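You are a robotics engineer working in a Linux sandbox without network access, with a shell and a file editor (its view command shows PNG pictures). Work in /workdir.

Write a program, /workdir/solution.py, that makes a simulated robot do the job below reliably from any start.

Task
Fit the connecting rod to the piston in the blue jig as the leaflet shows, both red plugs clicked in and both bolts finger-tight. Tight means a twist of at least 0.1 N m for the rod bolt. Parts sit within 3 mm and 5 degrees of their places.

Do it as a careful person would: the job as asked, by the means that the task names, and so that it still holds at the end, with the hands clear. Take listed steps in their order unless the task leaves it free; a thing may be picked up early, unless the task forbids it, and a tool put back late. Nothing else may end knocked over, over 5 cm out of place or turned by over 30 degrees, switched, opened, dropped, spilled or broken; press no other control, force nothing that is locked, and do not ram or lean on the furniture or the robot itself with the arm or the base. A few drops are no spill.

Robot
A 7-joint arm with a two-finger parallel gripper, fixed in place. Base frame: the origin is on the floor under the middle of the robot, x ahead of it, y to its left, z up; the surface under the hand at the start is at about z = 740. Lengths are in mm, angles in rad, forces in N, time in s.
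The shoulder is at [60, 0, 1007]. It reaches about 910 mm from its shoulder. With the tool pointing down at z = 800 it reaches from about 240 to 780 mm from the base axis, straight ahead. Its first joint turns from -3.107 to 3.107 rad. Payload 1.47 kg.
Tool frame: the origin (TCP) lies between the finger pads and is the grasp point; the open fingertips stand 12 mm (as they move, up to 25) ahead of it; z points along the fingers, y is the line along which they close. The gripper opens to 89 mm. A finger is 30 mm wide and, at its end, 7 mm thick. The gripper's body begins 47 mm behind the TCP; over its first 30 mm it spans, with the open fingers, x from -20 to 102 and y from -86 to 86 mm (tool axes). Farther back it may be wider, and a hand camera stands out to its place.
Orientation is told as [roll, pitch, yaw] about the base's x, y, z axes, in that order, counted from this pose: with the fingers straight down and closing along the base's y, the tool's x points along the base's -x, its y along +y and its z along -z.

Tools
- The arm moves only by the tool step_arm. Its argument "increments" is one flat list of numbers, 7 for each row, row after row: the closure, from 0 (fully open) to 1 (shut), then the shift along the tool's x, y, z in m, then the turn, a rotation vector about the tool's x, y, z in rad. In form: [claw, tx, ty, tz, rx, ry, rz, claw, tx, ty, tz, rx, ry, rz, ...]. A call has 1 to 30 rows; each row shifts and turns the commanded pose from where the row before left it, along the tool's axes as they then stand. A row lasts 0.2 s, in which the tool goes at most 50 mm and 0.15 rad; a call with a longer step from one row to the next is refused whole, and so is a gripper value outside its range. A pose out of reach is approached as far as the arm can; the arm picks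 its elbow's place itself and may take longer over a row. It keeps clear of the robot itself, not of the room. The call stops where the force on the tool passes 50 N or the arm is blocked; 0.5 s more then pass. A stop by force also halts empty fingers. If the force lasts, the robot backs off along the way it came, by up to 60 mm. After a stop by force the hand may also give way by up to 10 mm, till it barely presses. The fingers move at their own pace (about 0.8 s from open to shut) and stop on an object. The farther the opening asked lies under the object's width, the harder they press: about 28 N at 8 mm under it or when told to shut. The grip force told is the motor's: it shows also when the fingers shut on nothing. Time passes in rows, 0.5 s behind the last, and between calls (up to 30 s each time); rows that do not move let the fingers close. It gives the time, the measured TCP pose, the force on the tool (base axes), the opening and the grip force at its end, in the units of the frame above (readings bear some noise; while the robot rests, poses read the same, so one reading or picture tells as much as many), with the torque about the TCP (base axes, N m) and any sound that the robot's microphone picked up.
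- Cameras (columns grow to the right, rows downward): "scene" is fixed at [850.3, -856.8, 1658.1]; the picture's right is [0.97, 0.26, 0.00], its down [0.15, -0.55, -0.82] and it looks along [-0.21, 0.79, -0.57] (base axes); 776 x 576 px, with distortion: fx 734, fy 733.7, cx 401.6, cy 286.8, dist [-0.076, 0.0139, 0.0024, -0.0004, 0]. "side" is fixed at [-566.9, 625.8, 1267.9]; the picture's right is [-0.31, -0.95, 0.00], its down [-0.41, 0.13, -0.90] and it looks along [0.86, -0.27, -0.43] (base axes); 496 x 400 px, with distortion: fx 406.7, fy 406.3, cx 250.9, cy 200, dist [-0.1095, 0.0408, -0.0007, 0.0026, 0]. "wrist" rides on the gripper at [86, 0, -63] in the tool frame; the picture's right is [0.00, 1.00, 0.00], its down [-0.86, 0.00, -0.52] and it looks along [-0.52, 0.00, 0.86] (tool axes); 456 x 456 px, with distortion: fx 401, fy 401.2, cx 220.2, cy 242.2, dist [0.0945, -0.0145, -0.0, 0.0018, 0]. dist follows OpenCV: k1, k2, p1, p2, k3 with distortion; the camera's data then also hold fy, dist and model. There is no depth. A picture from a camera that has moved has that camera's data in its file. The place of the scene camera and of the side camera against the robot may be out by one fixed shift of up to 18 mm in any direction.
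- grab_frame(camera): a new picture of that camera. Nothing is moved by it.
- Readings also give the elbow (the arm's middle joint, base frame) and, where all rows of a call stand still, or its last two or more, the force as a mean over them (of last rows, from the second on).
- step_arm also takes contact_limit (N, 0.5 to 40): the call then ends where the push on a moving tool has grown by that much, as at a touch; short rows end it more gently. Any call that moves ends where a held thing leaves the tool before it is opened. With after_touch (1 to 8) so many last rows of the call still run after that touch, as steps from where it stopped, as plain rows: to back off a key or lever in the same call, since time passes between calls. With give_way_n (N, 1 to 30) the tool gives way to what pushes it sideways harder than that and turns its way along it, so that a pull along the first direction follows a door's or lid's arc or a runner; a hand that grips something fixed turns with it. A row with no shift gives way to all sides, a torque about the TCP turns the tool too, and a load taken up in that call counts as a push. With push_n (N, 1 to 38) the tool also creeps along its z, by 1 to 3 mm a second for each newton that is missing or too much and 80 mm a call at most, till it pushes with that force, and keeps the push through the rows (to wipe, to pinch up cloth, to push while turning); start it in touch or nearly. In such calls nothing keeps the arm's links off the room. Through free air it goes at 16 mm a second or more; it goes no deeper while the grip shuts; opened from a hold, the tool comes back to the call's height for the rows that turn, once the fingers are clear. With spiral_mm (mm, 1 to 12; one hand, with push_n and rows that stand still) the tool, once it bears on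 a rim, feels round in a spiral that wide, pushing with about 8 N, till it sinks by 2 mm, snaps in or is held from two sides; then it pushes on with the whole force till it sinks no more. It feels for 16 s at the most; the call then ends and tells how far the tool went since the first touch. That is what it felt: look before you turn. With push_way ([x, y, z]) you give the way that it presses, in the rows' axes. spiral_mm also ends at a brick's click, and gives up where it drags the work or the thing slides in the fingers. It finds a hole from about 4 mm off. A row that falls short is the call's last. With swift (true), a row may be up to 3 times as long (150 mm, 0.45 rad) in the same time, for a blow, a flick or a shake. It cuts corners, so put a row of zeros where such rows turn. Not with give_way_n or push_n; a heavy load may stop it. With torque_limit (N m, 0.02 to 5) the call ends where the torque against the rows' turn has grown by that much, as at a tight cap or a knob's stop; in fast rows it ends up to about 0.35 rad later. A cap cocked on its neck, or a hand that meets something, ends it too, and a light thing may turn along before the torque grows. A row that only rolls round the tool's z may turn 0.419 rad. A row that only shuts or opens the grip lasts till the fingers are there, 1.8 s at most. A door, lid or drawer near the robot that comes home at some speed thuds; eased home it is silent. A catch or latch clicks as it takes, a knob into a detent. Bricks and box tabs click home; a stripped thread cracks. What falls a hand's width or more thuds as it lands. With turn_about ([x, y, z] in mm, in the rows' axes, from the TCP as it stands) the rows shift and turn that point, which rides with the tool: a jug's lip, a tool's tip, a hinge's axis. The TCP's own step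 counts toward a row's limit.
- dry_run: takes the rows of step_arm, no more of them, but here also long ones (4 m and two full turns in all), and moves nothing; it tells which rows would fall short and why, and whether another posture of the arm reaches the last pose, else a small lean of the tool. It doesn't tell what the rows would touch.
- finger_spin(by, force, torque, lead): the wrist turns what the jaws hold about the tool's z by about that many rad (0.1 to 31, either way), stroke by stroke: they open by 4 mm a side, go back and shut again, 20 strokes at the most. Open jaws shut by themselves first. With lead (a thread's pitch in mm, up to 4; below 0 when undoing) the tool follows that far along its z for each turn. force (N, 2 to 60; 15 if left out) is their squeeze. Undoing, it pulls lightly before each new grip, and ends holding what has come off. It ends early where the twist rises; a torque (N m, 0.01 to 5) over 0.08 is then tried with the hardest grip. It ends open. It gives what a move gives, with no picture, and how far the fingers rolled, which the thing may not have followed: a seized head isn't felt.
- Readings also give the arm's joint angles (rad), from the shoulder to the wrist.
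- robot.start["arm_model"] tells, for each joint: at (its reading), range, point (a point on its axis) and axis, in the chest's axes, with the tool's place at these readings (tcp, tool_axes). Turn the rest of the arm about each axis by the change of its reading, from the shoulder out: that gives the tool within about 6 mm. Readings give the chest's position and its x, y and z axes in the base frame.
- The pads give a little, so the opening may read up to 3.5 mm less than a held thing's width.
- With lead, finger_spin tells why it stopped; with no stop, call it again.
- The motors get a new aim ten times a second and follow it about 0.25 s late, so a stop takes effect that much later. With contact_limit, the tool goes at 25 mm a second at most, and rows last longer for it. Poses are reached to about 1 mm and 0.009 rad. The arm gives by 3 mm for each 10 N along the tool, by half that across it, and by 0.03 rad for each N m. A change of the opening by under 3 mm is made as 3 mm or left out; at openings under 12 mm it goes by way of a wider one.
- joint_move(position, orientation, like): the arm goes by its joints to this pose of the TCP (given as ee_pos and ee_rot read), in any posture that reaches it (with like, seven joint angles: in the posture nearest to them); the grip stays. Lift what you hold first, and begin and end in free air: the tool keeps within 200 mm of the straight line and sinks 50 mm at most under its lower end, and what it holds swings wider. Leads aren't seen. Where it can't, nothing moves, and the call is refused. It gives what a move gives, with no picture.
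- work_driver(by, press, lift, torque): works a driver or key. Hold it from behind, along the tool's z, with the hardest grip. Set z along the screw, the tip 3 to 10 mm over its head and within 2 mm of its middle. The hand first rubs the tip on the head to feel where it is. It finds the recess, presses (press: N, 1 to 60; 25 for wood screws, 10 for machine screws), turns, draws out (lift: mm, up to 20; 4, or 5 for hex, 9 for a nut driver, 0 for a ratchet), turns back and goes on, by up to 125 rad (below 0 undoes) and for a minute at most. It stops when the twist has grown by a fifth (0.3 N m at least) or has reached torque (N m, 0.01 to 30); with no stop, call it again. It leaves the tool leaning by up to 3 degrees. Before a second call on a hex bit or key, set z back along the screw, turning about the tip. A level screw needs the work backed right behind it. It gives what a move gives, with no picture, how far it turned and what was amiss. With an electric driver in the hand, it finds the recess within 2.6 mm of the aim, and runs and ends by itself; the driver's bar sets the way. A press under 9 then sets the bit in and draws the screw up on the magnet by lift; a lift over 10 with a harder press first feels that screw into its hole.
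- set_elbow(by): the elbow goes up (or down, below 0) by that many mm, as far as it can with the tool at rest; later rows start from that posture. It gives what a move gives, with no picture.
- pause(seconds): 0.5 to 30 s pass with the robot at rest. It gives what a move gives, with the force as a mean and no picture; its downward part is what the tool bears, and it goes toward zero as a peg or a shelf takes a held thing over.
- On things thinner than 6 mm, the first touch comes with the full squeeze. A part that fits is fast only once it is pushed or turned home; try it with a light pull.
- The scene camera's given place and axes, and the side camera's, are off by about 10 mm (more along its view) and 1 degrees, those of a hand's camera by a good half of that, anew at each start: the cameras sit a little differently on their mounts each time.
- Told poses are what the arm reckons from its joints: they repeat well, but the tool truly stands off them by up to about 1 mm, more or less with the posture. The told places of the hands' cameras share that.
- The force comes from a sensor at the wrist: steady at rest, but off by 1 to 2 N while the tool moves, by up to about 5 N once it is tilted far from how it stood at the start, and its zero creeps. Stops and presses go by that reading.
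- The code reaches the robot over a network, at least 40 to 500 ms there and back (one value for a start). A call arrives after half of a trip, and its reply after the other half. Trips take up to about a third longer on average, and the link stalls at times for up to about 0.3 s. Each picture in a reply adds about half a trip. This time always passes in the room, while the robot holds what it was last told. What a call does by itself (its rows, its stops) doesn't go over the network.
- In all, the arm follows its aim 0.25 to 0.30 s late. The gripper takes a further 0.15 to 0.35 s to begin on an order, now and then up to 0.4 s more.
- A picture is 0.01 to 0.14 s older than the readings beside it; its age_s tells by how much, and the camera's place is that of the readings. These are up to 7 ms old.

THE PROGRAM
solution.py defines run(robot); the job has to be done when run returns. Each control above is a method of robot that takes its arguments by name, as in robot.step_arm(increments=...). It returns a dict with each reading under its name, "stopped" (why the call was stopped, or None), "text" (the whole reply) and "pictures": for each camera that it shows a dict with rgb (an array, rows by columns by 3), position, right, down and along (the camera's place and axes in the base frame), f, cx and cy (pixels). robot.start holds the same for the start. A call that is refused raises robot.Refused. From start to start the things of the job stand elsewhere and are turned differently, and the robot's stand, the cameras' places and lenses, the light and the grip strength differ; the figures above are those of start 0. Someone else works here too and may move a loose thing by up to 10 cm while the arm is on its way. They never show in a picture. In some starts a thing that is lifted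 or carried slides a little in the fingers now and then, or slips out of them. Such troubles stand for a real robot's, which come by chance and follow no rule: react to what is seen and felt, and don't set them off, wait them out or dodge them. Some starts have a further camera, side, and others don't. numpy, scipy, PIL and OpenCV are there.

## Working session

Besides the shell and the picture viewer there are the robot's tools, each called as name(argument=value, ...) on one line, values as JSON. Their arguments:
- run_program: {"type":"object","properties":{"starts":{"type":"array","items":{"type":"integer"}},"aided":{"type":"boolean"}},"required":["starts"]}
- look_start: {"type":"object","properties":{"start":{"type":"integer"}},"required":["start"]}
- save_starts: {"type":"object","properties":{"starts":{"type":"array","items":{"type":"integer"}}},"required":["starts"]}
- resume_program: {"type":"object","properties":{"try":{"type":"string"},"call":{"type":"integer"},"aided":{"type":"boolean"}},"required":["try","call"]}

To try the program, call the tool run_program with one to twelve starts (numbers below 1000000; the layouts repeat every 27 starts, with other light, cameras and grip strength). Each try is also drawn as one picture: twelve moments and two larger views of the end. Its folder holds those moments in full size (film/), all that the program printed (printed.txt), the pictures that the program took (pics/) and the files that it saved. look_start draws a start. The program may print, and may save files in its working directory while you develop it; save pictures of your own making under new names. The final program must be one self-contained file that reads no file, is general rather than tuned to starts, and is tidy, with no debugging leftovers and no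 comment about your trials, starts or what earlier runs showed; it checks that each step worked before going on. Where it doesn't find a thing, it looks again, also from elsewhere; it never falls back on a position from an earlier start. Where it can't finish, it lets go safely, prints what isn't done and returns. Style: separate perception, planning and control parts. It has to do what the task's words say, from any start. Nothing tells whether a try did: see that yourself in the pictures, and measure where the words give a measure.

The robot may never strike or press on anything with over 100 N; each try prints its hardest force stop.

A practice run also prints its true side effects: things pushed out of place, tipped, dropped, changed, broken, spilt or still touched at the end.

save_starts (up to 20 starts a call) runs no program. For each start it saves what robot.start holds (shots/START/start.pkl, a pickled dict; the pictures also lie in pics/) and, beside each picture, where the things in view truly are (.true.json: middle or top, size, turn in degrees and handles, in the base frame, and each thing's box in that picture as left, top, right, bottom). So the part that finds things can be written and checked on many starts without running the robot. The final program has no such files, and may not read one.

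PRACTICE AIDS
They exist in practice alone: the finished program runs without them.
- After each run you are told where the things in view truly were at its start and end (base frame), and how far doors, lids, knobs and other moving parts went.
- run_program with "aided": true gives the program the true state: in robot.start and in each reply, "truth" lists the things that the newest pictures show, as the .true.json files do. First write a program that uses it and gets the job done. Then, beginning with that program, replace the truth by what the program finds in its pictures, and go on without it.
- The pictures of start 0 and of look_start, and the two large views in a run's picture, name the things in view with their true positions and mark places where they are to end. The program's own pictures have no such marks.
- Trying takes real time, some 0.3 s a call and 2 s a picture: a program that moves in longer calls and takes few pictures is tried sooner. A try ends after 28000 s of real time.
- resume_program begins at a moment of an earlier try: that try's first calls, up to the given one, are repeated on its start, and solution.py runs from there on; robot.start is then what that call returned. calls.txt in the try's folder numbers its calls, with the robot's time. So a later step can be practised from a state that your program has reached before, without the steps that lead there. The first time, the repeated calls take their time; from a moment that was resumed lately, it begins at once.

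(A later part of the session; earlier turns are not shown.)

View /workdir/runs/070_start150/film.png

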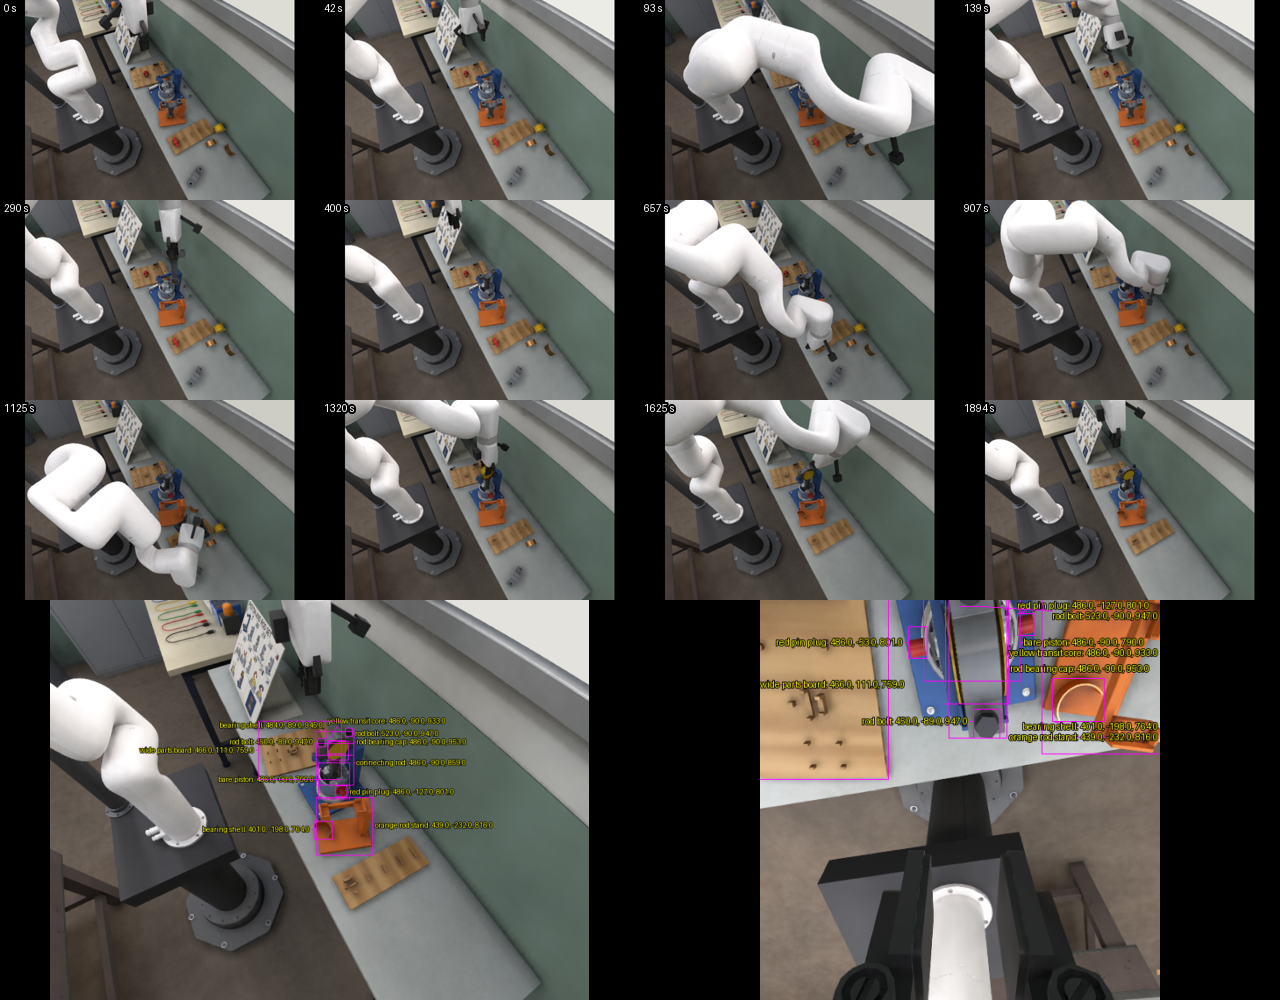

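```bash
cd /workdir && sed -n 1,251p src/c_models.py
```

```text
# ======================================================================================
# The things of the job
# ======================================================================================

BENCH_HEIGHT = 740.5
SPLIT_HEIGHT = 196.1      # of the rod's split face, when the rod hangs in the jig
STAND_HEIGHT = 168.0      # of the same face in the orange stand
PIN_HEIGHT = 60.8
PISTON_FLAT = 39.5
BOLT_SPAN = 36.5
CAP_BOSS = 23.9
BOARD_TOP = 8.0
WALL = 164.0
BENCH = np.array([[-880, -172], [620, 158]])
TINTS = {"grey": (0, 0), "wood": (0.22, -0.4), "copper": (0.35, -0.5), "orange": (0.62, -0.72), "red": (1.0, 0),
         "yellow": (0.17, -1.15), "blue": (-0.5, 0.42)}


def hanger(split):
    """The two pockets that carry the rod's ears, and the bar that joins them."""
    ledge, chamfer, top = split - 25.4, split - 18.9, split - 15.0
    pocket = [block((-18, 18), (30.2, 51.8), (split - 37.3, ledge)),
              prism([(46, ledge), (51.8, ledge), (51.8, top), (49, top), (46, chamfer)], -18, 18)]
    cheek = [(12.55, ledge), (18, ledge), (18, top), (15.5, top), (12.55, chamfer)]
    pocket += [prism(cheek, 32.2, 45.8).at(spin(Z, np.pi / 2)), prism(cheek, -45.8, -32.2).at(spin(Z, -np.pi / 2))]
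    return [block((-25.9, -18), (-51.8, 51.8), (split - 49.2, split - 34.3)),
            *pocket, *(solid.at(HALF_TURN) for solid in pocket)]


def cradle(T):
    """The posts on which a plug lies, its stem along x."""
    posts = [block((-19, -13), (-3, 3), (8, 19))]
    for side in (1, -1):
        posts += [block((1.2, 5.8), (14 * side, 17.5 * side), (8, 24.6)),
                  block((17.2, 22.9), (7.6 * side, 11.3 * side), (8, 26))]
    return [post.at(T) for post in posts]


def half_bearing(boss, inner=26.7, outer=33.9):
    """The arch that is both the cap and, upside down, the rod's big end."""
    rise = math.asin(boss / outer)
    return prism([(inner, 0), (45.5, 0), (45.5, boss), *arc(outer, rise, np.pi - rise, 10),
                  (-45.5, boss), (-45.5, 0), *arc(inner, np.pi, 0, 16)[:-1]], -12, 12)


def piston():
    flat = math.acos(PISTON_FLAT / 42.6)
    side = arc(42.6, flat - np.pi / 2, np.pi / 2 - flat, 12)
    waist = prism(side + [(-y, -z) for y, z in side], 42, 80).at(spin(Y, -np.pi / 2))
    solids = [lathe([(0, 11.5), (42.6, 11.5), (42.6, 42), (0, 42)], 32), tube(39.3, 42.6, 80, 88.2, 32)]
    holes = [hole_mark((0, 0, PISTON_FLAT), 13.8, pose((0, 0, PIN_HEIGHT)) @ spin(Y, turned))
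             for turned in (np.pi / 2, -np.pi / 2)]
    bored = Solid(waist.triangles,
                  lambda p: np.maximum(waist.distance(p), 13.8 - np.hypot(p[:, 1], p[:, 2] - PIN_HEIGHT)))
    return Mesh(solids + [bored], holes)


JIG = Mesh([block((-69.4, 69.4), (-84.6, 84.6), (0, 11.5)), block((-25, 17.2), (52.6, 79.4), (11.5, 169.3)),
            tube(43, 50.1, 11.5, 27, 32), *hanger(SPLIT_HEIGHT)],
           [hole_mark((x, y, 13.7), 4.5) for x, y in grid((-58, 58), (-73, 73))], 3)
PISTON = piston()
STAND = Mesh([block((-44.5, 44.5), (-59.5, 79.7), (0, 10)), block((-25.5, 17.7), (53.1, 67.4), (10, 141)),
              *hanger(STAND_HEIGHT)], spacing=3)
WIDE_BOARD = Mesh([block((-85, 85), (-120, 120), (0, BOARD_TOP)), block((-70, 70), (85.5, 115.5), (8, 38)),
                   *(lathe([(0, 8), (3.6, 8), (3.6, 15), (0, 15)], 12).at(pose((x, 40, 0))) for x in (-35, 35)),
                   *(block((x - 2.9, x + 2.9), (y - 1.8, y + 1.8), (8, 19)) for x, y in grid((-10, 30), (-69, -101))),
                   *cradle(pose((0, -20, 0)))], [hole_mark((x, 100, 38), 4.5) for x in (-35, 35)], 3)
NARROW_BOARD = Mesh([block((-45, 45), (-120, 120), (0, BOARD_TOP)),
                     *(block((-half, half), (y - 1.85, y + 1.85), (8, top))
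                       for half, y, top in ((16, 97.6, 15), (16, 53.6, 15), (10, 4.5, 16.4), (10, -43.8, 16.4))),
                     *cradle(pose((0, -90, 0)) @ HALF_TURN)], spacing=3)
LEAFLET = Mesh([prism([(-96, 3), (-90, 0), (45, 262), (39, 265)], -210, 210), block((-210, 210), (-90, 97), (0, 3)),
                prism([(-88, 3), (86, 3), (-8, 160)], -126, 126)], spacing=6)
BENCH_TOP = Mesh([block(BENCH[:, 0], BENCH[:, 1], (-30, 0))], spacing=12)
ROOM = Mesh([block((-1500, 1500), BENCH[:, 1], (-60, 0)), block((-1500, 1500), (WALL, 400), (-60, 1200)),
             block((-1500, 1500), (130, 400), (425, 1200))], spacing=500)
LOW_THINGS = Mesh([block(BENCH[:, 0], BENCH[:, 1], (0, 62))], spacing=500)
LEFT_END = Mesh([block((-950, -340), (-172, 400), (0, 280))], spacing=500)
UNSEEN = Mesh([block((-950, 680), (-220, 400), (-60, 215)), block((-950, -290), (-220, 400), (0, 290)),
               block((-1500, 1500), (WALL - 35, 400), (0, 1200)), block((-1500, 1500), (95, 400), (415, 1200))],
              spacing=500)
PEDESTAL = Mesh([block((-160, 220), (-200, 240), (600, 740)), block((-260, 20), (60, 300), (1520, 1720)),
                 lathe([(0, 740), (40, 740), (40, 1600), (0, 1600)]).at(pose((-120, 190, 0)))], spacing=500)
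TRUNK = Mesh([lathe([(0, 740), (75, 740), (115, 940), (115, 1080), (0, 1080)]).at(pose((60, 0, 0)))], spacing=500)


class Grip:
    """A family of ways to hold a part, all with the jaws closing along the same line.

    The pads should cover `need` of the contact points; `toward` is the tool's way at no tilt.
    Slides and depths tell how far beside and past the anchor the fingertips may stand, `margin` how
    far they have to keep off the part's wider pieces, and `reserve` how far it should be able to slide.
    """

    def __init__(self, width, across, toward, anchor, contacts, need, tilts, slides, depths,
                 cost=0.0, centring=0.01, margin=0.0, reserve=0.0):
        self.width, self.across, self.toward, self.anchor = width, across, toward, np.array(anchor, float)
        self.contacts, self.need, self.cost, self.centring, self.margin = contacts, need, cost, centring, margin
        self.tilts, self.slides, self.depths, self.reserve = rad(np.array(tilts, float)), slides, depths, reserve


class Kind:
    """A kind of loose part: its shape, the turns that leave it alike, its rests and its grips.

    A lathed part may be turned about its z at will; `rolls` are those of such turns that look different.
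    `drops` are the heights over the bench at which it may be let go without tumbling,
    `leans` are the ways, besides its rests, in which it may be found after a fall, and
    `tipped` is a pose, relative to its first rest, from which it falls into that rest by itself.
    """

    def __init__(self, name, mesh, colour, rests, grips, lathed=False, reversible=False, rolls=(0,), drops=(0,),
                 leans=(), tipped=None):
        self.name, self.mesh, self.colour, self.grips, self.lathed = name, mesh, colour, grips, lathed
        self.rolls, self.drops, self.leans, self.tipped = [spin(Z, rad(roll)) for roll in rolls], drops, leans, tipped
        self.rests = [shifted(T, -Z * apply(T, mesh.corners)[:, 2].min()) for T in rests]
        turns = [spin(Z, a) for a in np.arange(24) * np.pi / 12] if lathed else [np.eye(4), HALF_TURN]
        self.alike = np.array(turns + [T @ UPSIDE_DOWN for T in turns if reversible])
        self.skin = thinned(mesh.points, 5)

    def misfit(self, T, goal):
        """How far, in mm and rad, the part at T is from the goal."""
        D = inv(goal) @ T
        angles = [angle_between(D[:3, 2], S[:3, 2]) if self.lathed else gap(D, S)[1] for S in self.alike]
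        return np.linalg.norm(apply(D, self.mesh.middle) - self.mesh.middle), min(angles)

    def lies(self):
        """The different ways to lie on a level top, or to lean on something, with the middle over the origin."""
        found, yaws = [], [spin(Z, rad(yaw)) for yaw in span(0, 359, 15 if self.mesh.radius < 32 else 10)]
        for T in (yaw @ rest for rest in self.rests for yaw in yaws):
            if all(self.misfit(T, other)[1] > 0.05 for other in found):
                found.append(T)
        found += [yaw @ lean for lean in self.leans for yaw in yaws]
        return [shifted(T, [*-apply(T, self.mesh.middle)[:2], -apply(T, self.mesh.corners)[:, 2].min()]) for T in found]


def on_axis(z0, z1):
    return grid([0], [0], np.arange(z0, z1 + 0.1))


def on_face(mesh, x, limit=46):
    points = grid([x], np.arange(-limit, limit + 1), np.arange(-35, 36))
    return points[mesh.distance(points, 1) < -0.2] * [0, 1, 1]


def span(start, stop, step):
    return np.arange(start, stop + step / 2, step)


def make_rod():
    shank = [(-9.3, -120), (9.3, -120), (13.8, -42), (20, -28), (-20, -28), (-13.8, -42)]
    mesh = Mesh([half_bearing(25.4).at(UPSIDE_DOWN), prism(shank, -7.7, 7.7),
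                 tube(13.9, 18.2, -12, 12, 32).at(pose((0, 0, PIN_HEIGHT - SPLIT_HEIGHT)) @ Z_TO_X)],
                [hole_mark((0, y, 0), 6.2) for y in (-BOLT_SPAN, BOLT_SPAN)])
    grips = [Grip(24, X, -Z, (0, 0, -30), on_face(mesh, 11), 160, span(-40, 40, 10), span(-12, 12, 4),
                  span(0, 9, 1.5), centring=0.15),
             Grip(27.5, Y, -X, (0, 0, -62), grid(span(-6, 6, 2), [0], span(-75, -47, 2)), 60, span(-60, 30, 15),
                  span(-16, 16, 4), span(2, 14, 3), 2.5),
             Grip(24.5, Y, -X, (0, 0, -90), grid(span(-6, 6, 2), [0], span(-103, -75, 2)), 60, span(-60, 30, 15),
                  span(-12, 12, 4), span(2, 14, 3), 4.5)]
    leans = [spin(Y, rad(90 - rise)) @ spin(Z, rad(roll))
             for roll, rise in ((0, 9), (0, -9), (25, 6), (-25, 6), (55, 11), (-55, 11), (90, 14))]
    return Kind("rod", mesh, "grey", [Z_TO_X], grips, leans=leans)


def make_pin():
    grips = [Grip(27.4, Y, -X, (0, 0, 0), on_axis(-30, 30), 16, span(-50, 50, 10), span(0, 30, 5), span(4, 28, 4))]
    return Kind("pin", Mesh([tube(7.5, 13.72, -32, 32, 32, 1.45)]), "grey", [Z_TO_X, np.eye(4)], grips, True, True)


def make_plug():
    profile = [(0, -20), (7, -20), (7.75, -19.2), (7.75, -2.6), (16.45, -2.6), (16.45, 0), (12.85, 0), (12.85, 6),
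               (12.1, 6.8), (7.2, 6.8), (7.2, 23.5), (5.5, 26), (0, 26)]
    grips = [Grip(15.5, Y, -X, (0, 0, -11), on_axis(-19, -4), 13, [*span(-90, -15, 15), *span(-7, 35, 7)],
                  span(-20, 20, 2), span(3, 15, 3))]
    rests = [spin(Y, rad(69)), spin(Y, rad(116)), np.eye(4)]
    return Kind("plug", Mesh([lathe(profile, 32)], spacing=1.5), "red", rests, grips, True)


def make_sleeve():
    mesh = Mesh([tube(4.25, 6, -8, 8, 24, 0.6)], spacing=1.5)
    grips = [Grip(12, Y, -Z, (0, 0, 4), on_axis(-7, 7), 5, span(0, 90, 15), span(-18, 18, 3), span(1.5, 10.5, 1.5))]
    return Kind("sleeve", mesh, "grey", [np.eye(4), Z_TO_X], grips, True, True)


def make_shell():
    mesh = Mesh([prism(arc(26.4, 0, np.pi, 16) + arc(24.4, np.pi, 0, 16), -11.85, 11.85)])
    bow = np.array([(0, *p) for p in arc(25.4, 0, np.pi, 80)])
    grips = [Grip(23.7, X, -Z, (0, 0, 25.4), bow, 14, span(-45, 45, 15), span(-12, 12, 6), span(3, 13, 2), reserve=8),
             Grip(23.7, X, -Z, (0, 0, 25.4), bow, 14, span(135, 225, 15), span(-24, 24, 6), span(-5, 5, 1), reserve=8),
             Grip(52.8, Y, -Z, (0, 0, 1), grid(span(-11, 11, 2), [0], (1, 4)), 10, span(-180, 165, 15),
                  span(-15, 15, 5), (-0.5, 2, 6, 10), 1.0, reserve=10)]
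    return Kind("shell", mesh, "copper", [UPSIDE_DOWN, np.eye(4), Z_TO_X], grips, drops=(0, 14, 19),
                tipped=pose((0, 41, 0)) @ spin(X, np.pi / 2))


def make_core():
    profile = [(0, -16), (28, -16), (28, -13.7), (24.15, -13.7), (24.15, 13.7), (28, 13.7), (28, 16), (0, 16)]
    disc = np.array([(*p, 0) for p in grid(span(-27, 27, 3), span(-27, 27, 3)) if np.hypot(*p) < 27])
    grips = [Grip(32, Z, -X, (0, 0, 0), disc, 70, [0], [0], span(-12, 8, 4)),
             Grip(56, Y, -Z, (0, 0, 0), grid([0], [0], (-14.7, 14.7)), 2, span(0, 60, 15), span(-12, 12, 4),
                  span(0, 16, 4), 1.0)]
    return Kind("core", Mesh([lathe(profile, 32)]), "yellow", [Z_TO_X, np.eye(4)], grips, True, True)


def make_cap():
    mesh = Mesh([half_bearing(CAP_BOSS)], [hole_mark((0, y, CAP_BOSS), 4.4) for y in (-BOLT_SPAN, BOLT_SPAN)])
    grips = [Grip(24, X, -Z, (0, 0, 30), on_face(mesh, 11, 30), 70, span(-50, 50, 10), span(-12, 12, 3),
                  span(0, 9, 1.5)),
             Grip(12.2, Z, -X, (0, 0, 27.8), grid(span(-11, 11, 2), (-12, 0, 12), [27.8]), 22, [0], [0],
                  (4, 7, 10), 1.0)]
    return Kind("cap", mesh, "grey", [np.eye(4), Z_TO_X], grips,
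                tipped=pose(12 * X) @ spin(Y, rad(28)) @ pose(-12 * X))


def make_bolt():
    shank = [(0, -37), (2.8, -37), (3.6, -36.2), (3.6, 0), (8.3, 0), (8.3, 1.5), (0, 1.5)]
    mesh = Mesh([lathe(shank, 20), lathe([(0, 1.5), (7.5, 1.5), (7.5, 12), (0, 12)], 6)], spacing=1.5)
    grips = [Grip(13.6, Y, -Z, (0, 0, 7.5), on_axis(3, 11), 6, span(0, 90, 15), span(-18, 18, 1.5), span(1.5, 7.5, 2),
                  margin=1.3),
             Grip(7.3, Y, -X, (0, 0, -17), on_axis(-36, -2), 20, span(-45, 45, 15), span(-6, 6, 3), span(3, 12, 1.5),
                  margin=1.3)]
    return Kind("bolt", mesh, "grey", [spin(Y, rad(82.6)), UPSIDE_DOWN], grips, True, rolls=(0, 20, 40), drops=(0, 5))


ROD, PIN, PLUG, SLEEVE = make_rod(), make_pin(), make_plug(), make_sleeve()
SHELL, CORE, CAP, BOLT = make_shell(), make_core(), make_cap(), make_bolt()
STOCK = {ROD: 1, PIN: 1, PLUG: 2, SLEEVE: 2, SHELL: 2, CORE: 1, CAP: 1, BOLT: 2}


class Part(Body):
    """A part at a pose, with the share of its edges that pictures have borne out, and whether it lies on a top."""

    def __init__(self, kind, T, share=0.0, lying=False):
        super().__init__(kind.mesh, T)
        self.kind, self.share, self.lying, self.length = kind, share, lying, 0.0


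def fingertip(opening):
    """How far the fingertips stand ahead of the TCP."""
    return math.sqrt(55 ** 2 - (opening / 2 - 9) ** 2) - 30


PAD_GIVE = 2.6
FINGER = Mesh([prism([(0, -50), (22, -50), (12.5, -43), (12.5, -18), (7.2, -17), (7.2, 0), (0, 0)], -15.4, 15.4)])


def fingers(tool, opening):
    return [Body(FINGER, tool @ side @ pose((0, opening / 2, fingertip(opening)))) for side in (np.eye(4), HALF_TURN)]
```

```bash
cd /workdir && cat src/p5_seats.py src/q1_arm.py; for f in runs/0[5-7]*/log.txt; do echo "$(echo $f | cut -d/ -f2) $(sed -n '/== lower shell/,/== core/p' $f | grep '  check' | sed 's/.*check [0-9.]* \[ *\([-0-9.]*\).*/\1/' | tr '\n' ' ') | $(sed -n '/== core/,/== upper/p' $f | grep -E 'advanced|spiral|check' | sed -E 's/.*advanced short ([-0-9.]*).*/a\1/; s/.*spiral.*/SP/; s/.*check [0-9.]* (\[[^]]*\]).*/\1/' | tr '\n' ' ')"; done | grep -v '^[^ ]*  | $' | cut -c1-170
```

```text
def assembly(jig):
    """The seats of all parts in the leaflet's order, each with its name."""
    def at(x, y, z, turned=np.eye(4)):
        return jig @ pose((x, y, z)) @ turned

    def letting_go(gaps, cost_per_mm):
        return [(gap, spread, gap * cost_per_mm + extra) for gap in gaps for spread, extra in ((8, 0), (4, 0.4))]

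    right, level_tool = jig[:3, 0], rad(92)
    holes = (("rear", BOLT_SPAN), ("front", -BOLT_SPAN))
    return {
        "rod": Seat(ROD, at(0, 0, SPLIT_HEIGHT), -Z, (155, 60), letting_go([0], 0)),
        "pin": Seat(PIN, at(0, 0, PIN_HEIGHT, Z_TO_X), right, [80], letting_go([27, 32, 37, 42], 0.04)),
        "right plug": Seat(PLUG, at(PISTON_FLAT, 0, PIN_HEIGHT, HALF_TURN @ Z_TO_X), -right, (31, 19),
                           letting_go([0], 0), level_tool),
        "left plug": Seat(PLUG, at(-PISTON_FLAT, 0, PIN_HEIGHT, Z_TO_X), right, [32], letting_go([0], 0), level_tool),
        **{f"{side} sleeve": Seat(SLEEVE, at(0, y, SPLIT_HEIGHT + 0.8), -Z, [24], letting_go([0, 1.5, 3], 0.2),
                                  level_tool) for side, y in holes},
        "lower shell": Seat(SHELL, at(0, 0, SPLIT_HEIGHT, UPSIDE_DOWN), -Z, [42],
                            letting_go([3, 5, 7, 9, 11], 0.2) + letting_go([14], 0.4)),
        "core": Seat(CORE, at(0, 0, SPLIT_HEIGHT, Z_TO_X), -Z, [42], letting_go([0], 0)),
        "upper shell": Seat(SHELL, at(0, 0, SPLIT_HEIGHT), -Z, [40],
                            letting_go([6.5, 8.5, 10.5, 12.5], 0.12) + letting_go([14, 15.5, 17.5], 0.25)),
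        "cap": Seat(CAP, at(0, 0, SPLIT_HEIGHT), -Z, [40], letting_go([0, 1.5, 3], 0.25)),
        **{f"{side} bolt": Seat(BOLT, at(0, y, SPLIT_HEIGHT + CAP_BOSS), -Z, [48], letting_go([8, 13, 18, 23], 0.03),
                                level_tool) for side, y in holes},
    }


def edge_on(point, tilt, opening):
    """The tool, tilted about y, with the fingertips' edge that is away from the camera on the point."""
    R = frame_from((math.sin(tilt), 0, -math.cos(tilt)), Y)
    return pose(point - R @ [-15.4 * bool(tilt), 0, fingertip(opening)], R)


def pin_pushes():
    """Poses, in the pin's frame, in which the fingertips push on its left end and fit into the piston's bore."""
    push = edge_on((-32, 0, -3), rad(35), 6)
    return Holds([inv(Z_TO_X) @ spin(X, rad(lean)) @ push for lean in span(-75, 75, 15)], 6)


def shell_presses(side):
    """Poses, in the lower shell's frame, in which the fingertips straddle a sleeve and bear on the shell's end there.

    The better ones lean a little, as the ends of a level shell lie just under the split face.
    """
    turns = [frame_from((0, side * lean, -1), across) for lean in (0.14, 0) for across in (X, -X)]
    return Holds([UPSIDE_DOWN @ pose(side * 27 * Y - R[:, 2] * fingertip(16.5), R) for R in turns], 16.5, (0, 0, 2, 2))


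def bolt_turns(space, seat):
    """Poses, in a bolt's frame, with the jaws round its head, the best with the wrist's roll in mid range."""
    holds = Holds([spin(Z, rad(yaw)) @ edge_on((0, 0, 7.8), 0, 13) for yaw in span(0, 345, 15)], 22)
    q, costs = space.postures(seat.T @ holds.T)
    return Holds(holds.T, 22, 0.5 * np.abs(q[:, 6]))[np.isfinite(costs)]


def core_clamps():
    """Poses, in the core's frame, with the jaws round both its flanges."""
    return Holds([inv(Z_TO_X) @ spin(Z, rad(yaw)) @ edge_on((0, 0, 10), 0, 32) for yaw in (90, -90)], 44)


# ======================================================================================
# Control
# ======================================================================================

class Setback(Exception):
    """A step did not go as planned."""


TROUBLES = (Setback, ArithmeticError, LookupError, ValueError)


class Arm:
    """Moves the robot. `aim` is the pose that it was last told to take, `T` the one it measures."""

    FULLY_OPEN, SWEEP, FASTEST_ROLL = 88.8, 2.085, 0.418

    def __init__(self, robot):
        self.robot, self.kinematics, self.clicks, self.bumped = robot, Kinematics(robot.start), 0, False
        self._note(robot.start)
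        self.aim, self.asked = self.T, self.opening

    def _note(self, reply):
        self.T = pose(reply["ee_pos"], Rotation.from_euler("xyz", reply["ee_rot"]).as_matrix() @ TOOL_DOWN)
        self.q = np.array(reply["joint angles"])
        self.force = np.array(reply.get("mean force", reply["contact_force"]))
        self.opening, self.stopped = reply["opening"], reply.get("stopped")
        sounds = [line for line in reply.get("text", "").splitlines() if line.startswith("heard")]
        self.clicks += any("snap" in sound or "click" in sound for sound in sounds)

    def _step(self, rows, openings=None, **options):
        closures = np.clip(1 - np.array(openings or [self.asked] * len(rows)) / self.FULLY_OPEN, 0, 1)
        try:
            self._note(self.robot.step_arm(increments=np.column_stack([closures, rows]).ravel().tolist(), **options))
        except self.robot.Refused as refusal:
            raise Setback(f"a move was refused ({refusal})")

    @staticmethod
    def _row(start, end):
        D = inv(start) @ end
        return np.concatenate([D[:3, 3] / 1000, rotvec(D[:3, :3])])

    def rest(self, rows=3):
        self._step([np.zeros(6)] * rows)

    def set_jaws(self, opening):
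        self.asked = opening
        self.rest(1)

    def slide(self, goal, step, touch):
        """Goes straight to the goal, by step mm a row, or till the force has grown by touch; tells if it got there."""
        start = self.aim
        distance, angle = gap(start, goal)
        count = max(1, math.ceil(distance / step), math.ceil(angle / (0.008 * step)))
        path = [between(start, goal, i / count) for i in range(count + 1)]
        rows = [self._row(a, b) for a, b in zip(path, path[1:])]
        for first in range(0, count, 30):
            self._step(rows[first:first + 30], contact_limit=touch)
            if self.stopped:
                share = np.dot(self.T[:3, 3] - start[:3, 3], goal[:3, 3] - start[:3, 3]) / max(distance, 1e-6) ** 2
                on_line = "measured one" not in self.stopped and distance > 200 * angle
                self.aim = between(start, goal, share) if on_line else self.T
                return False
        self.aim = goal
        return True

    def shift(self, by, step, touch):
        return self.slide(shifted(self.aim, by), step, touch)

    def true_up(self):
        """Takes out what the tool, at rest in free air, stands off its aim."""
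        distance, angle = gap(self.T, self.aim)
        if (distance > 0.8 or angle > 0.012) and distance < 8 and angle < 0.1:
            self._step([self._row(self.T, self.aim), np.zeros(6), np.zeros(6)])

    def feel_in(self, way, force, spiral):
        """Presses along the way, and feels round in a spiral for the hole."""
        self._step([np.zeros(6)] * 5, push_n=force, spiral_mm=spiral, push_way=(way @ self.aim[:3, :3]).tolist())
        self.aim = self.T

    @staticmethod
    def _rolls(angle, step):
        count = max(1, math.ceil(abs(angle) / step))
        return [[0, 0, 0, 0, 0, angle / count]] * count

    def roll_to(self, reading):
        """Rolls the tool about its z till the last joint has that reading."""
        self._step(self._rolls(reading - self.q[6], self.FASTEST_ROLL))
        self.aim = self.T

    def stroke(self, grip, angle, step, torque):
        """Shuts the jaws to the grip, rolls by the angle and lets go; tells whether the twist rose to the torque."""
        rows = [np.zeros(6), *self._rolls(angle, step), np.zeros(6)]
        self._step(rows, [grip] * (len(rows) - 1) + [self.asked], torque_limit=torque)
        self.aim, stopped = self.T, self.stopped
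        if stopped:
            self.rest(1)
        return "torque" in (stopped or "")

    def _nip_up(self, width, torque):
        """Tries the full torque on a head that has begun to bear; tells whether it took it."""
        self.roll_to(min(self.q[6], 0))
        if self.stroke(width - 8, 1.5, 0.15, torque):
            return True
        self.roll_to(0)
        self._note(self.robot.finger_spin(by=2, force=15, lead=0.05, torque=torque))
        tight = "torque asked for" in (self.stopped or "")
        self.rest(1)
        return tight

    def screw(self, width, torque, strokes):
        """Runs a head of that width down by long, brisk rolls of the wrist; tells whether it took the torque."""
        reading, tight = self.q[6], False
        for _ in range(strokes):
            self.roll_to(-self.SWEEP)
            bears = self.stroke(width - 2, 2 * self.SWEEP, self.FASTEST_ROLL, 0.6 * torque)
            tight = bears and self._nip_up(width, torque)
            if tight:
                break
        self.roll_to(reading)
        return tight

    def swing(self, goal, posture, stride=1.0):
        """Goes by the joints to the posture, in legs short enough to keep to the checked way."""
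        start = self.q
        count = max(1, math.ceil(np.max(np.abs(posture - start) * [1, 1, 1, 1, 1, 1, 0.6]) / stride))
        for i in range(1, count + 1):
            q = start + (posture - start) * i / count
            T = goal if i == count else self.kinematics.forward(q)[0][0]
            angles = Rotation.from_matrix(T[:3, :3] @ TOOL_DOWN).as_euler("xyz")
            try:
                self._note(self.robot.joint_move(position=T[:3, 3].tolist(), orientation=angles.tolist(),
                                                 like=q.tolist()))
            except self.robot.Refused as refusal:
                if stride < 0.3:
                    raise Setback(f"the arm found no way ({refusal})")
                return self.swing(goal, posture, stride / 2)
            self.aim = self.T if self.stopped else T
            if self.stopped:
                self._halt()

    def _halt(self):
        self.bumped = self.bumped or "force" in self.stopped
        raise Setback(f"the arm was stopped on its way ({self.stopped.split(';')[0]})")

    def travel(self, bodies, goal, posture, load=None):
        """Goes to the goal by a way that keeps clear of the bodies."""
        router = Router(Space(self.kinematics, bodies), round(self.opening, 0), load)
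        legs = router.route(self.q, self.aim, posture, goal)
        if legs is None:
            raise Setback("there is no free way for the arm")
        for T, q, straight in legs:
            if not straight:
                self.swing(T, q)
            elif not self.slide(T, 5.0, 12):
                self._halt()

    def picture(self, mount):
        self.rest(2)
        view = View(self.robot.grab_frame(camera="wrist")["pictures"]["wrist"], self.T, self.opening)
        view.T = view.told @ mount
        return view


051_start17 -0.2 0.  | a1.1 a-1.5 [ 1.3 -0.6 -0.6] [ 1.4 -0.7 -0.5] a-0.6 
051_start20 0.2 0.3 0.3  | a-1.1 [-0.  -0.2 -0.4] [-0.  -0.2 -0.4] 
051_start22 0.9  | a-1.3 [-0.4  0.5 -0.5] [-0.4  0.4 -0.6] 
051_start24 -1.4  | a-1.3 [-0.5 -0.2 -0.1] [-0.5 -0.3 -0.1] 
057_start10 1.8 2.1  | a1.1 a-1.7 [ 0.6 -0.5 -0.5] [ 0.5 -0.3 -0.4] 
058_start64 1.3  | a0.2 a4.1 SP a-0.5 [ 1.3  0.4 -0.4] [ 1.2  0.5 -0.4] a-0.7 
058_start78 0.7 0.1  | a-1.2 [ 0.1 -0.3 -0.3] [ 0.1 -0.2 -0.3] 
058_start79 0.3 0.6  | a-1.1 [ 1.6  0.1 -0.5] [ 1.8  0.2 -0.5] a-0.2 
059_start107 -0.1 0.2  | a0.8 a-0.4 [-0.7 -0.5 -0.2] [-0.7 -0.3 -0.1] 
059_start109 -0.5  | a-1.3 [-1.4  0.1 -0.7] [-1.3  0.1 -1. ] a-0.1 
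059_start110 -0.1 0.2  | a-1.0 [-1.9 -0.   0. ] [-1.8  0.   0. ] a-0.3 
060_start111 -0.5 -0.7  | a0.5 a-1.0 [-0.2 -0.5 -0.9] [-0.6 -0.2 -0.2] 
060_start112 -0.  | a-1.5 [ 1.6  0.1 -0.4] [0.5 0.4 0.6] 
060_start114 1.2 1.4  | a-1.8 [-0.6  0.2 -0.5] [-0.5  0.2 -0.4] 
060_start119 0.2 0.2  | a-0.4 [ 1.7 -0.  -0.6] [ 1.8 -0.2 -0.6] a0.3 
061_start113 1.3 1.4  | a-1.3 [ 1.3  0.3 -0.2] [ 1.1  0.2 -0.5] a0.0 
061_start115 -0.4  | a-2.1 [ 0.6  0.  -0.8] [ 0.5 -0.1 -0.9] 
061_start116 -1.1  | a-1.3 [-0.6  0.5 -0.4] [-0.5  0.5 -0.4] 
065_start26 0.3 0.1  | 
066_start112 0.1 -0.2  | a-1.7 [0.6 0.1 0. ] [ 0.7 -0.1  0.2] 
068_start112 0.2 0.3  | 
069_start144 -0.8 -0.5  | a-0.8 [-0.2 -0.3 -0.5] [-0.3 -0.2 -0.5] 
069_start145 0.2 0.3  | a0.6 a-1.6 [ 0.2 -0.5 -0.2] [ 0.1 -0.5 -0.2] 
069_start146 0.8  | a-1.4 [ 1.4  0.3 -0.3] [ 1.5  0.3 -0.3] a-0.5 
069_start147 0.2  | a-1.0 [ 1.  -0.1 -0.6] [0.2 0.3 0.1] 
070_start148 0.2 0.  | a-1.1 [-0.2 -0.3 -0.3] [-0.5 -0.1 -0.4] 
070_start149 0.5 0.4  | a-0.4 [-0.   0.8 -0.6] [ 0.1  0.9 -0.2] 
070_start150 2.5 2.6 2.7  | a11.6 SP a11.2 SP [ 0.3  0.1 -1.9] [-0.2  0.1 -3. ] 
070_start151 -0.8 -1.1  | a-0.2 a-1.6 [ 1.4 -0.2 -1.2] [ 1.3 -0.2 -0.8] a0.1 
```

```bash
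cd /workdir && ls runs/070_start149 runs/070_start149/film | head -60 | tr '\n' ' '; sed -n '/== lower shell/,/== rear bolt/p' runs/070_start149/log.txt | cut -c1-200; grep -h "FINAL\|TILT" runs/05[7-9]*/log.txt runs/06[01]*/log.txt | cut -c1-200
```

```text
runs/070_start149: calls.txt film film.png log.txt pics printed.txt shots.pkl solution.py state_125.pkl state_167.pkl state_201.pkl state_233.pkl state_266.pkl state_304.pkl state_353.pkl state_393.pkl state_427.pkl state_468.pkl state_555.pkl state_93.pkl  runs/070_start149/film: 00_0s.png 01_41s.png 02_78s.png 03_116s.png 04_194s.png 05_282s.png 06_466s.png 07_649s.png 08_842s.png 09_985s.png 10_1153s.png 11_1310s.png == lower shell 0.0 [c304 p61] clock 655 real 732 cpu 156
  confirm True shell [493.7 -71.1  26.3] lying 0.60 by 0.5 mm 0.2 deg [c311 p63]
  plan ('[493.6 -62.8  34.5] tilt 30 lean -0 cam 91', 'w 23.7 op 37', '') 0s
  picked op 23.7 refit 0.5 mm 0.2 deg [c320 p65]
  carried [  0.    8.1 215.8] tilt 30 lean 0 cam 90 gap 11 op 31.7 [c321 p65]
  pads 0.63 [-0.2 -0.3] -0.1 deg  p66
  jig seen [-0.4  0.   0.4]
  touch 4 [ -0.1   8.3 212.2] F[-0.2  0.6  0.8] op 23.7 the force on the tool changed by as much as w to go 10.3 [c325 p66]
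  advanced short -3.7 [ -0.1   8.3 212.2] F[-0.2  0.6  0.8] op 23.7 the force on the tool changed by as much as w [c325 p66]
  left [ -0.  -15.  251.2] F[0.1 0.6 0.2] op 32.0  [c327 p66]
  check 0.55 [ 0.5  0.7 -0.7] r[ 3.3 -0.   0.1]  [c337 p68]
  ROLL 7.3  0s [c337 p68]
  jig seen [-0.1 -0.2 -0.8]
  advanced short -2.1 [  0.1  22.8 220. ] F[ 0.1 -2.7  7.6] op 16.8  [c345 p69]
  check 0.62 [ 0.4  0.4 -0.2] r[-0.   0.1  0.1]  [c353 p71]
  ROLL 0.2  0s [c353 p71]
== core 0.0 [c353 p71] clock 740 real 802 cpu 164
  confirm True core [245.1  57.4  35.9] lying 0.42 by 1.0 mm 0.4 deg [c361 p73]
  plan ('[245.2  57.5  60.4] tilt 0 lean -0 cam 179', 'w 32.0 op 45', '') 0s
  picked op 32.0 refit 0.5 mm 0.0 deg [c371 p75]
  carried [  0.    0.  220.2] tilt 0 lean 0 cam 90 gap 0 op 40.0 [c374 p75]
  pads 0.28 [-0.4 -0.3] -0.0 deg  p76
  jig seen [-0.2  0.1  0.2]
  advanced short -0.4 [  0.3   1.2 219.7] F[0.1 0.7 2.7] op 32.0  [c378 p76]
  left [  0.    0.5 263.5] F[0.1 0.1 0.1] op 40.0  [c380 p76]
  check 0.51 [-0.   0.8 -0.6] r[0.  0.1 0.1]  [c387 p78]
  check 0.42 [ 0.1  0.9 -0.2] r[-0.  -0.   0.5]  [c393 p80]
== upper shell 0.0 [c393 p80] clock 806 real 853 cpu 169
  confirm True shell [395.8  24.1  -0. ] lying 0.56 by 0.4 mm 0.3 deg [c402 p82]
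  plan ('[391.9  12.8  41.3] tilt 0 lean 0 cam 71', 'w 23.7 op 37', '') 0s
  picked op 23.7 refit 0.3 mm 0.1 deg [c412 p84]
  carried [  0.  -11.7 250.1] tilt 0 lean 0 cam 90 gap 12.5 op 31.7 [c415 p84]
  pads 0.65 [0.2 0.1] -0.0 deg  p85
  jig seen [-0.   0.5  0.6]
  advanced short -0.4 [ -0.  -11.2 250.5] F[-0.1  0.2 -0.3] op 23.7  [c419 p85]
  left [ -0.1 -11.2 296. ] F[-0.1 -0.1  0.2] op 32.0  [c421 p85]
  check 0.59 [-0.3  0.1 -0.2] r[-0.2 -0.3  0.9]  [c427 p87]
== cap 0.0 [c427 p87] clock 872 real 902 cpu 172
  confirm True cap [405.7 -64.4   0. ] lying 0.57 by 0.3 mm 0.0 deg [c434 p89]
  plan ('[405.7 -64.4  53.4] tilt 0 lean -0 cam 154', 'w 24.0 op 37', '') 0s
  picked op 23.9 refit 1.0 mm 0.1 deg [c444 p91]
  carried [  0.    0.5 250.3] tilt 0 lean 0 cam 90 gap 0 op 32.0 [c447 p91]
  pads 0.65 [-0.6 -0.5] -0.2 deg  p92
  jig seen [-0.1  0.4  0.3]
  touch 4 [  0.1   1.5 249.6] F[ 0.1  0.4 -1.7] op 23.9 the force on the tool changed by as much as w to go 2.5 [c451 p92]
  advanced short -0.5 [  0.1   1.5 249.6] F[ 0.1  0.4 -1.7] op 23.9 the force on the tool changed by as much as w [c451 p92]
  left [ -0.2   1.4 294.8] F[0.1 0.2 0.1] op 32.0  [c453 p92]
  check 0.59 [ 0.2  1.  -0.1] r[-0.1 -0.2  0.2]  [c460 p94]
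  check 0.59 [ 0.4  0.1 -0.2] r[ 0.  -1.1 -0.5]  [c468 p96]
== rear bolt 0.0 [c468 p96] clock 938 real 969 cpu 175
  TILT 0 rest set_jaws [c609 p122]
  TILT 1 stroke g [c734 p145]
FINAL pin [0 0 0]/3; lower shell [0 0 0]/1; core [ 0  0 -1]/9; upper shell [ 0 -1 -1]/179;
FINAL pin [2 1 1]/42;
FINAL
FINAL pin [-1  0  0]/157;
  TILT 2 rest set_jaws [c540 p103]
  TILT 1 rest set_jaws [c627 p119]
FINAL pin [0 1 0]/4; lower shell [-1  0  0]/1; core [-1  0 -2]/32; upper shell [-1  2 -1]/179;
  TILT 180 slide g [c469 p97]
  TILT 0 rest set_jaws [c555 p116]
  TILT 1 feel_in g [c634 p133]
  TILT 0 stroke g [c663 p137]
  TILT 1 stroke g [c667 p137]
  TILT 2 slide g [c772 p156]
FINAL pin [ 1  0 -1]/40; lower shell [ 1 -1 -1]/2; core [ 1  0 -2]/1; upper shell [ 2 -1 -1]/178;
  TILT 176 slide g [c321 p67]
  TILT 0 rest set_jaws [c424 p87]
  TILT 1 stroke g [c590 p118]
FINAL pin [ 1 -1  0]/3; lower shell [ 0 -1  0]/1; core [ 0  0 -2]/8; upper shell [ 0 -1 -1]/179;
FINAL
  TILT 180 slide g [c804 p162]
  TILT 1 rest set_jaws [c920 p185]
FINAL pin [3 1 0]/155; lower shell [1 1 0]/1; core [ 0  0 -1]/21; upper shell [ 1  0 -1]/179;
FINAL pin [-1  1  0]/62;
  TILT 180 slide g [c352 p71]
  TILT 0 rest set_jaws [c440 p88]
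  TILT 1 stroke g [c695 p134]
FINAL pin [2 0 0]/3; lower shell [2 0 0]/1; core [ 2  0 -2]/13; upper shell [ 1  0 -1]/179;
  TILT 0 rest set_jaws [c424 p88]
  TILT 1 stroke g [c531 p109]
FINAL pin [ 3 -1  0]/11; lower shell [1 1 0]/1; core [ 1  0 -2]/0; upper shell [ 1  0 -1]/179;
  TILT 180 slide g [c340 p68]
  TILT 1 rest set_jaws [c457 p91]
  TILT 2 stroke g [c630 p122]
FINAL pin [1 0 0]/4; lower shell [0 0 0]/2; core [ 0  0 -2]/8; upper shell [ 1 -1 -1]/178;
  TILT 180 slide g [c329 p68]
  TILT 0 rest set_jaws [c406 p85]
  TILT 1 feel_in g [c492 p103]
  TILT 0 stroke g [c613 p121]
FINAL pin [-1  0  0]/4; lower shell [-1  0  0]/0; core [-1  0 -1]/12; upper shell [-3  0  0]/180;
  TILT 180 slide g [c405 p85]
  TILT 1 rest set_jaws [c509 p104]
  TILT 0 rest set_jaws [c540 p111]
  TILT 1 rest set_jaws [c605 p124]
  TILT 2 stroke g [c627 p127]
  TILT 3 stroke g [c725 p142]
FINAL pin [ 0 -1  0]/3; lower shell [-2  0  0]/3; core [-2  0 -2]/13; upper shell [-2 -1 -1]/177;
  TILT 180 slide g [c401 p85]
  TILT 1 rest set_jaws [c511 p106]
  TILT 0 slide g [c591 p123]
FINAL pin [ 2 -1  0]/64; lower shell [ 1 -1  0]/0; core [ 1  0 -1]/33; upper shell [-1  0  0]/180;
  TILT 180 slide g [c514 p114]
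  TILT 0 rest set_jaws [c622 p134]
  TILT 1 slide g [c800 p171]
  TILT 0 stroke g [c825 p174]
  TILT 1 stroke g [c831 p174]
FINAL pin [2 1 0]/3; lower shell [1 0 0]/1; core [ 2  1 -2]/8; upper shell [ 1  1 -1]/179;
  TILT 1 rest set_jaws [c425 p84]
  TILT 2 rest set_jaws [c693 p137]
  TILT 1 stroke g [c714 p140]
  TILT 2 stroke g [c722 p140]
FINAL pin [ 1 -1 -1]/43; lower shell [ 0  0 -1]/2; core [ 1 -1 -2]/55; upper shell [ 1 -1 -1]/178;
  TILT 180 slide g [c580 p113]
  TILT 2 rest set_jaws [c652 p129]
FINAL pin [0 0 0]/41; lower shell [0 0 0]/2; core [ 1  0 -2]/5; upper shell [ 1 -1 -1]/178;
FINAL
```

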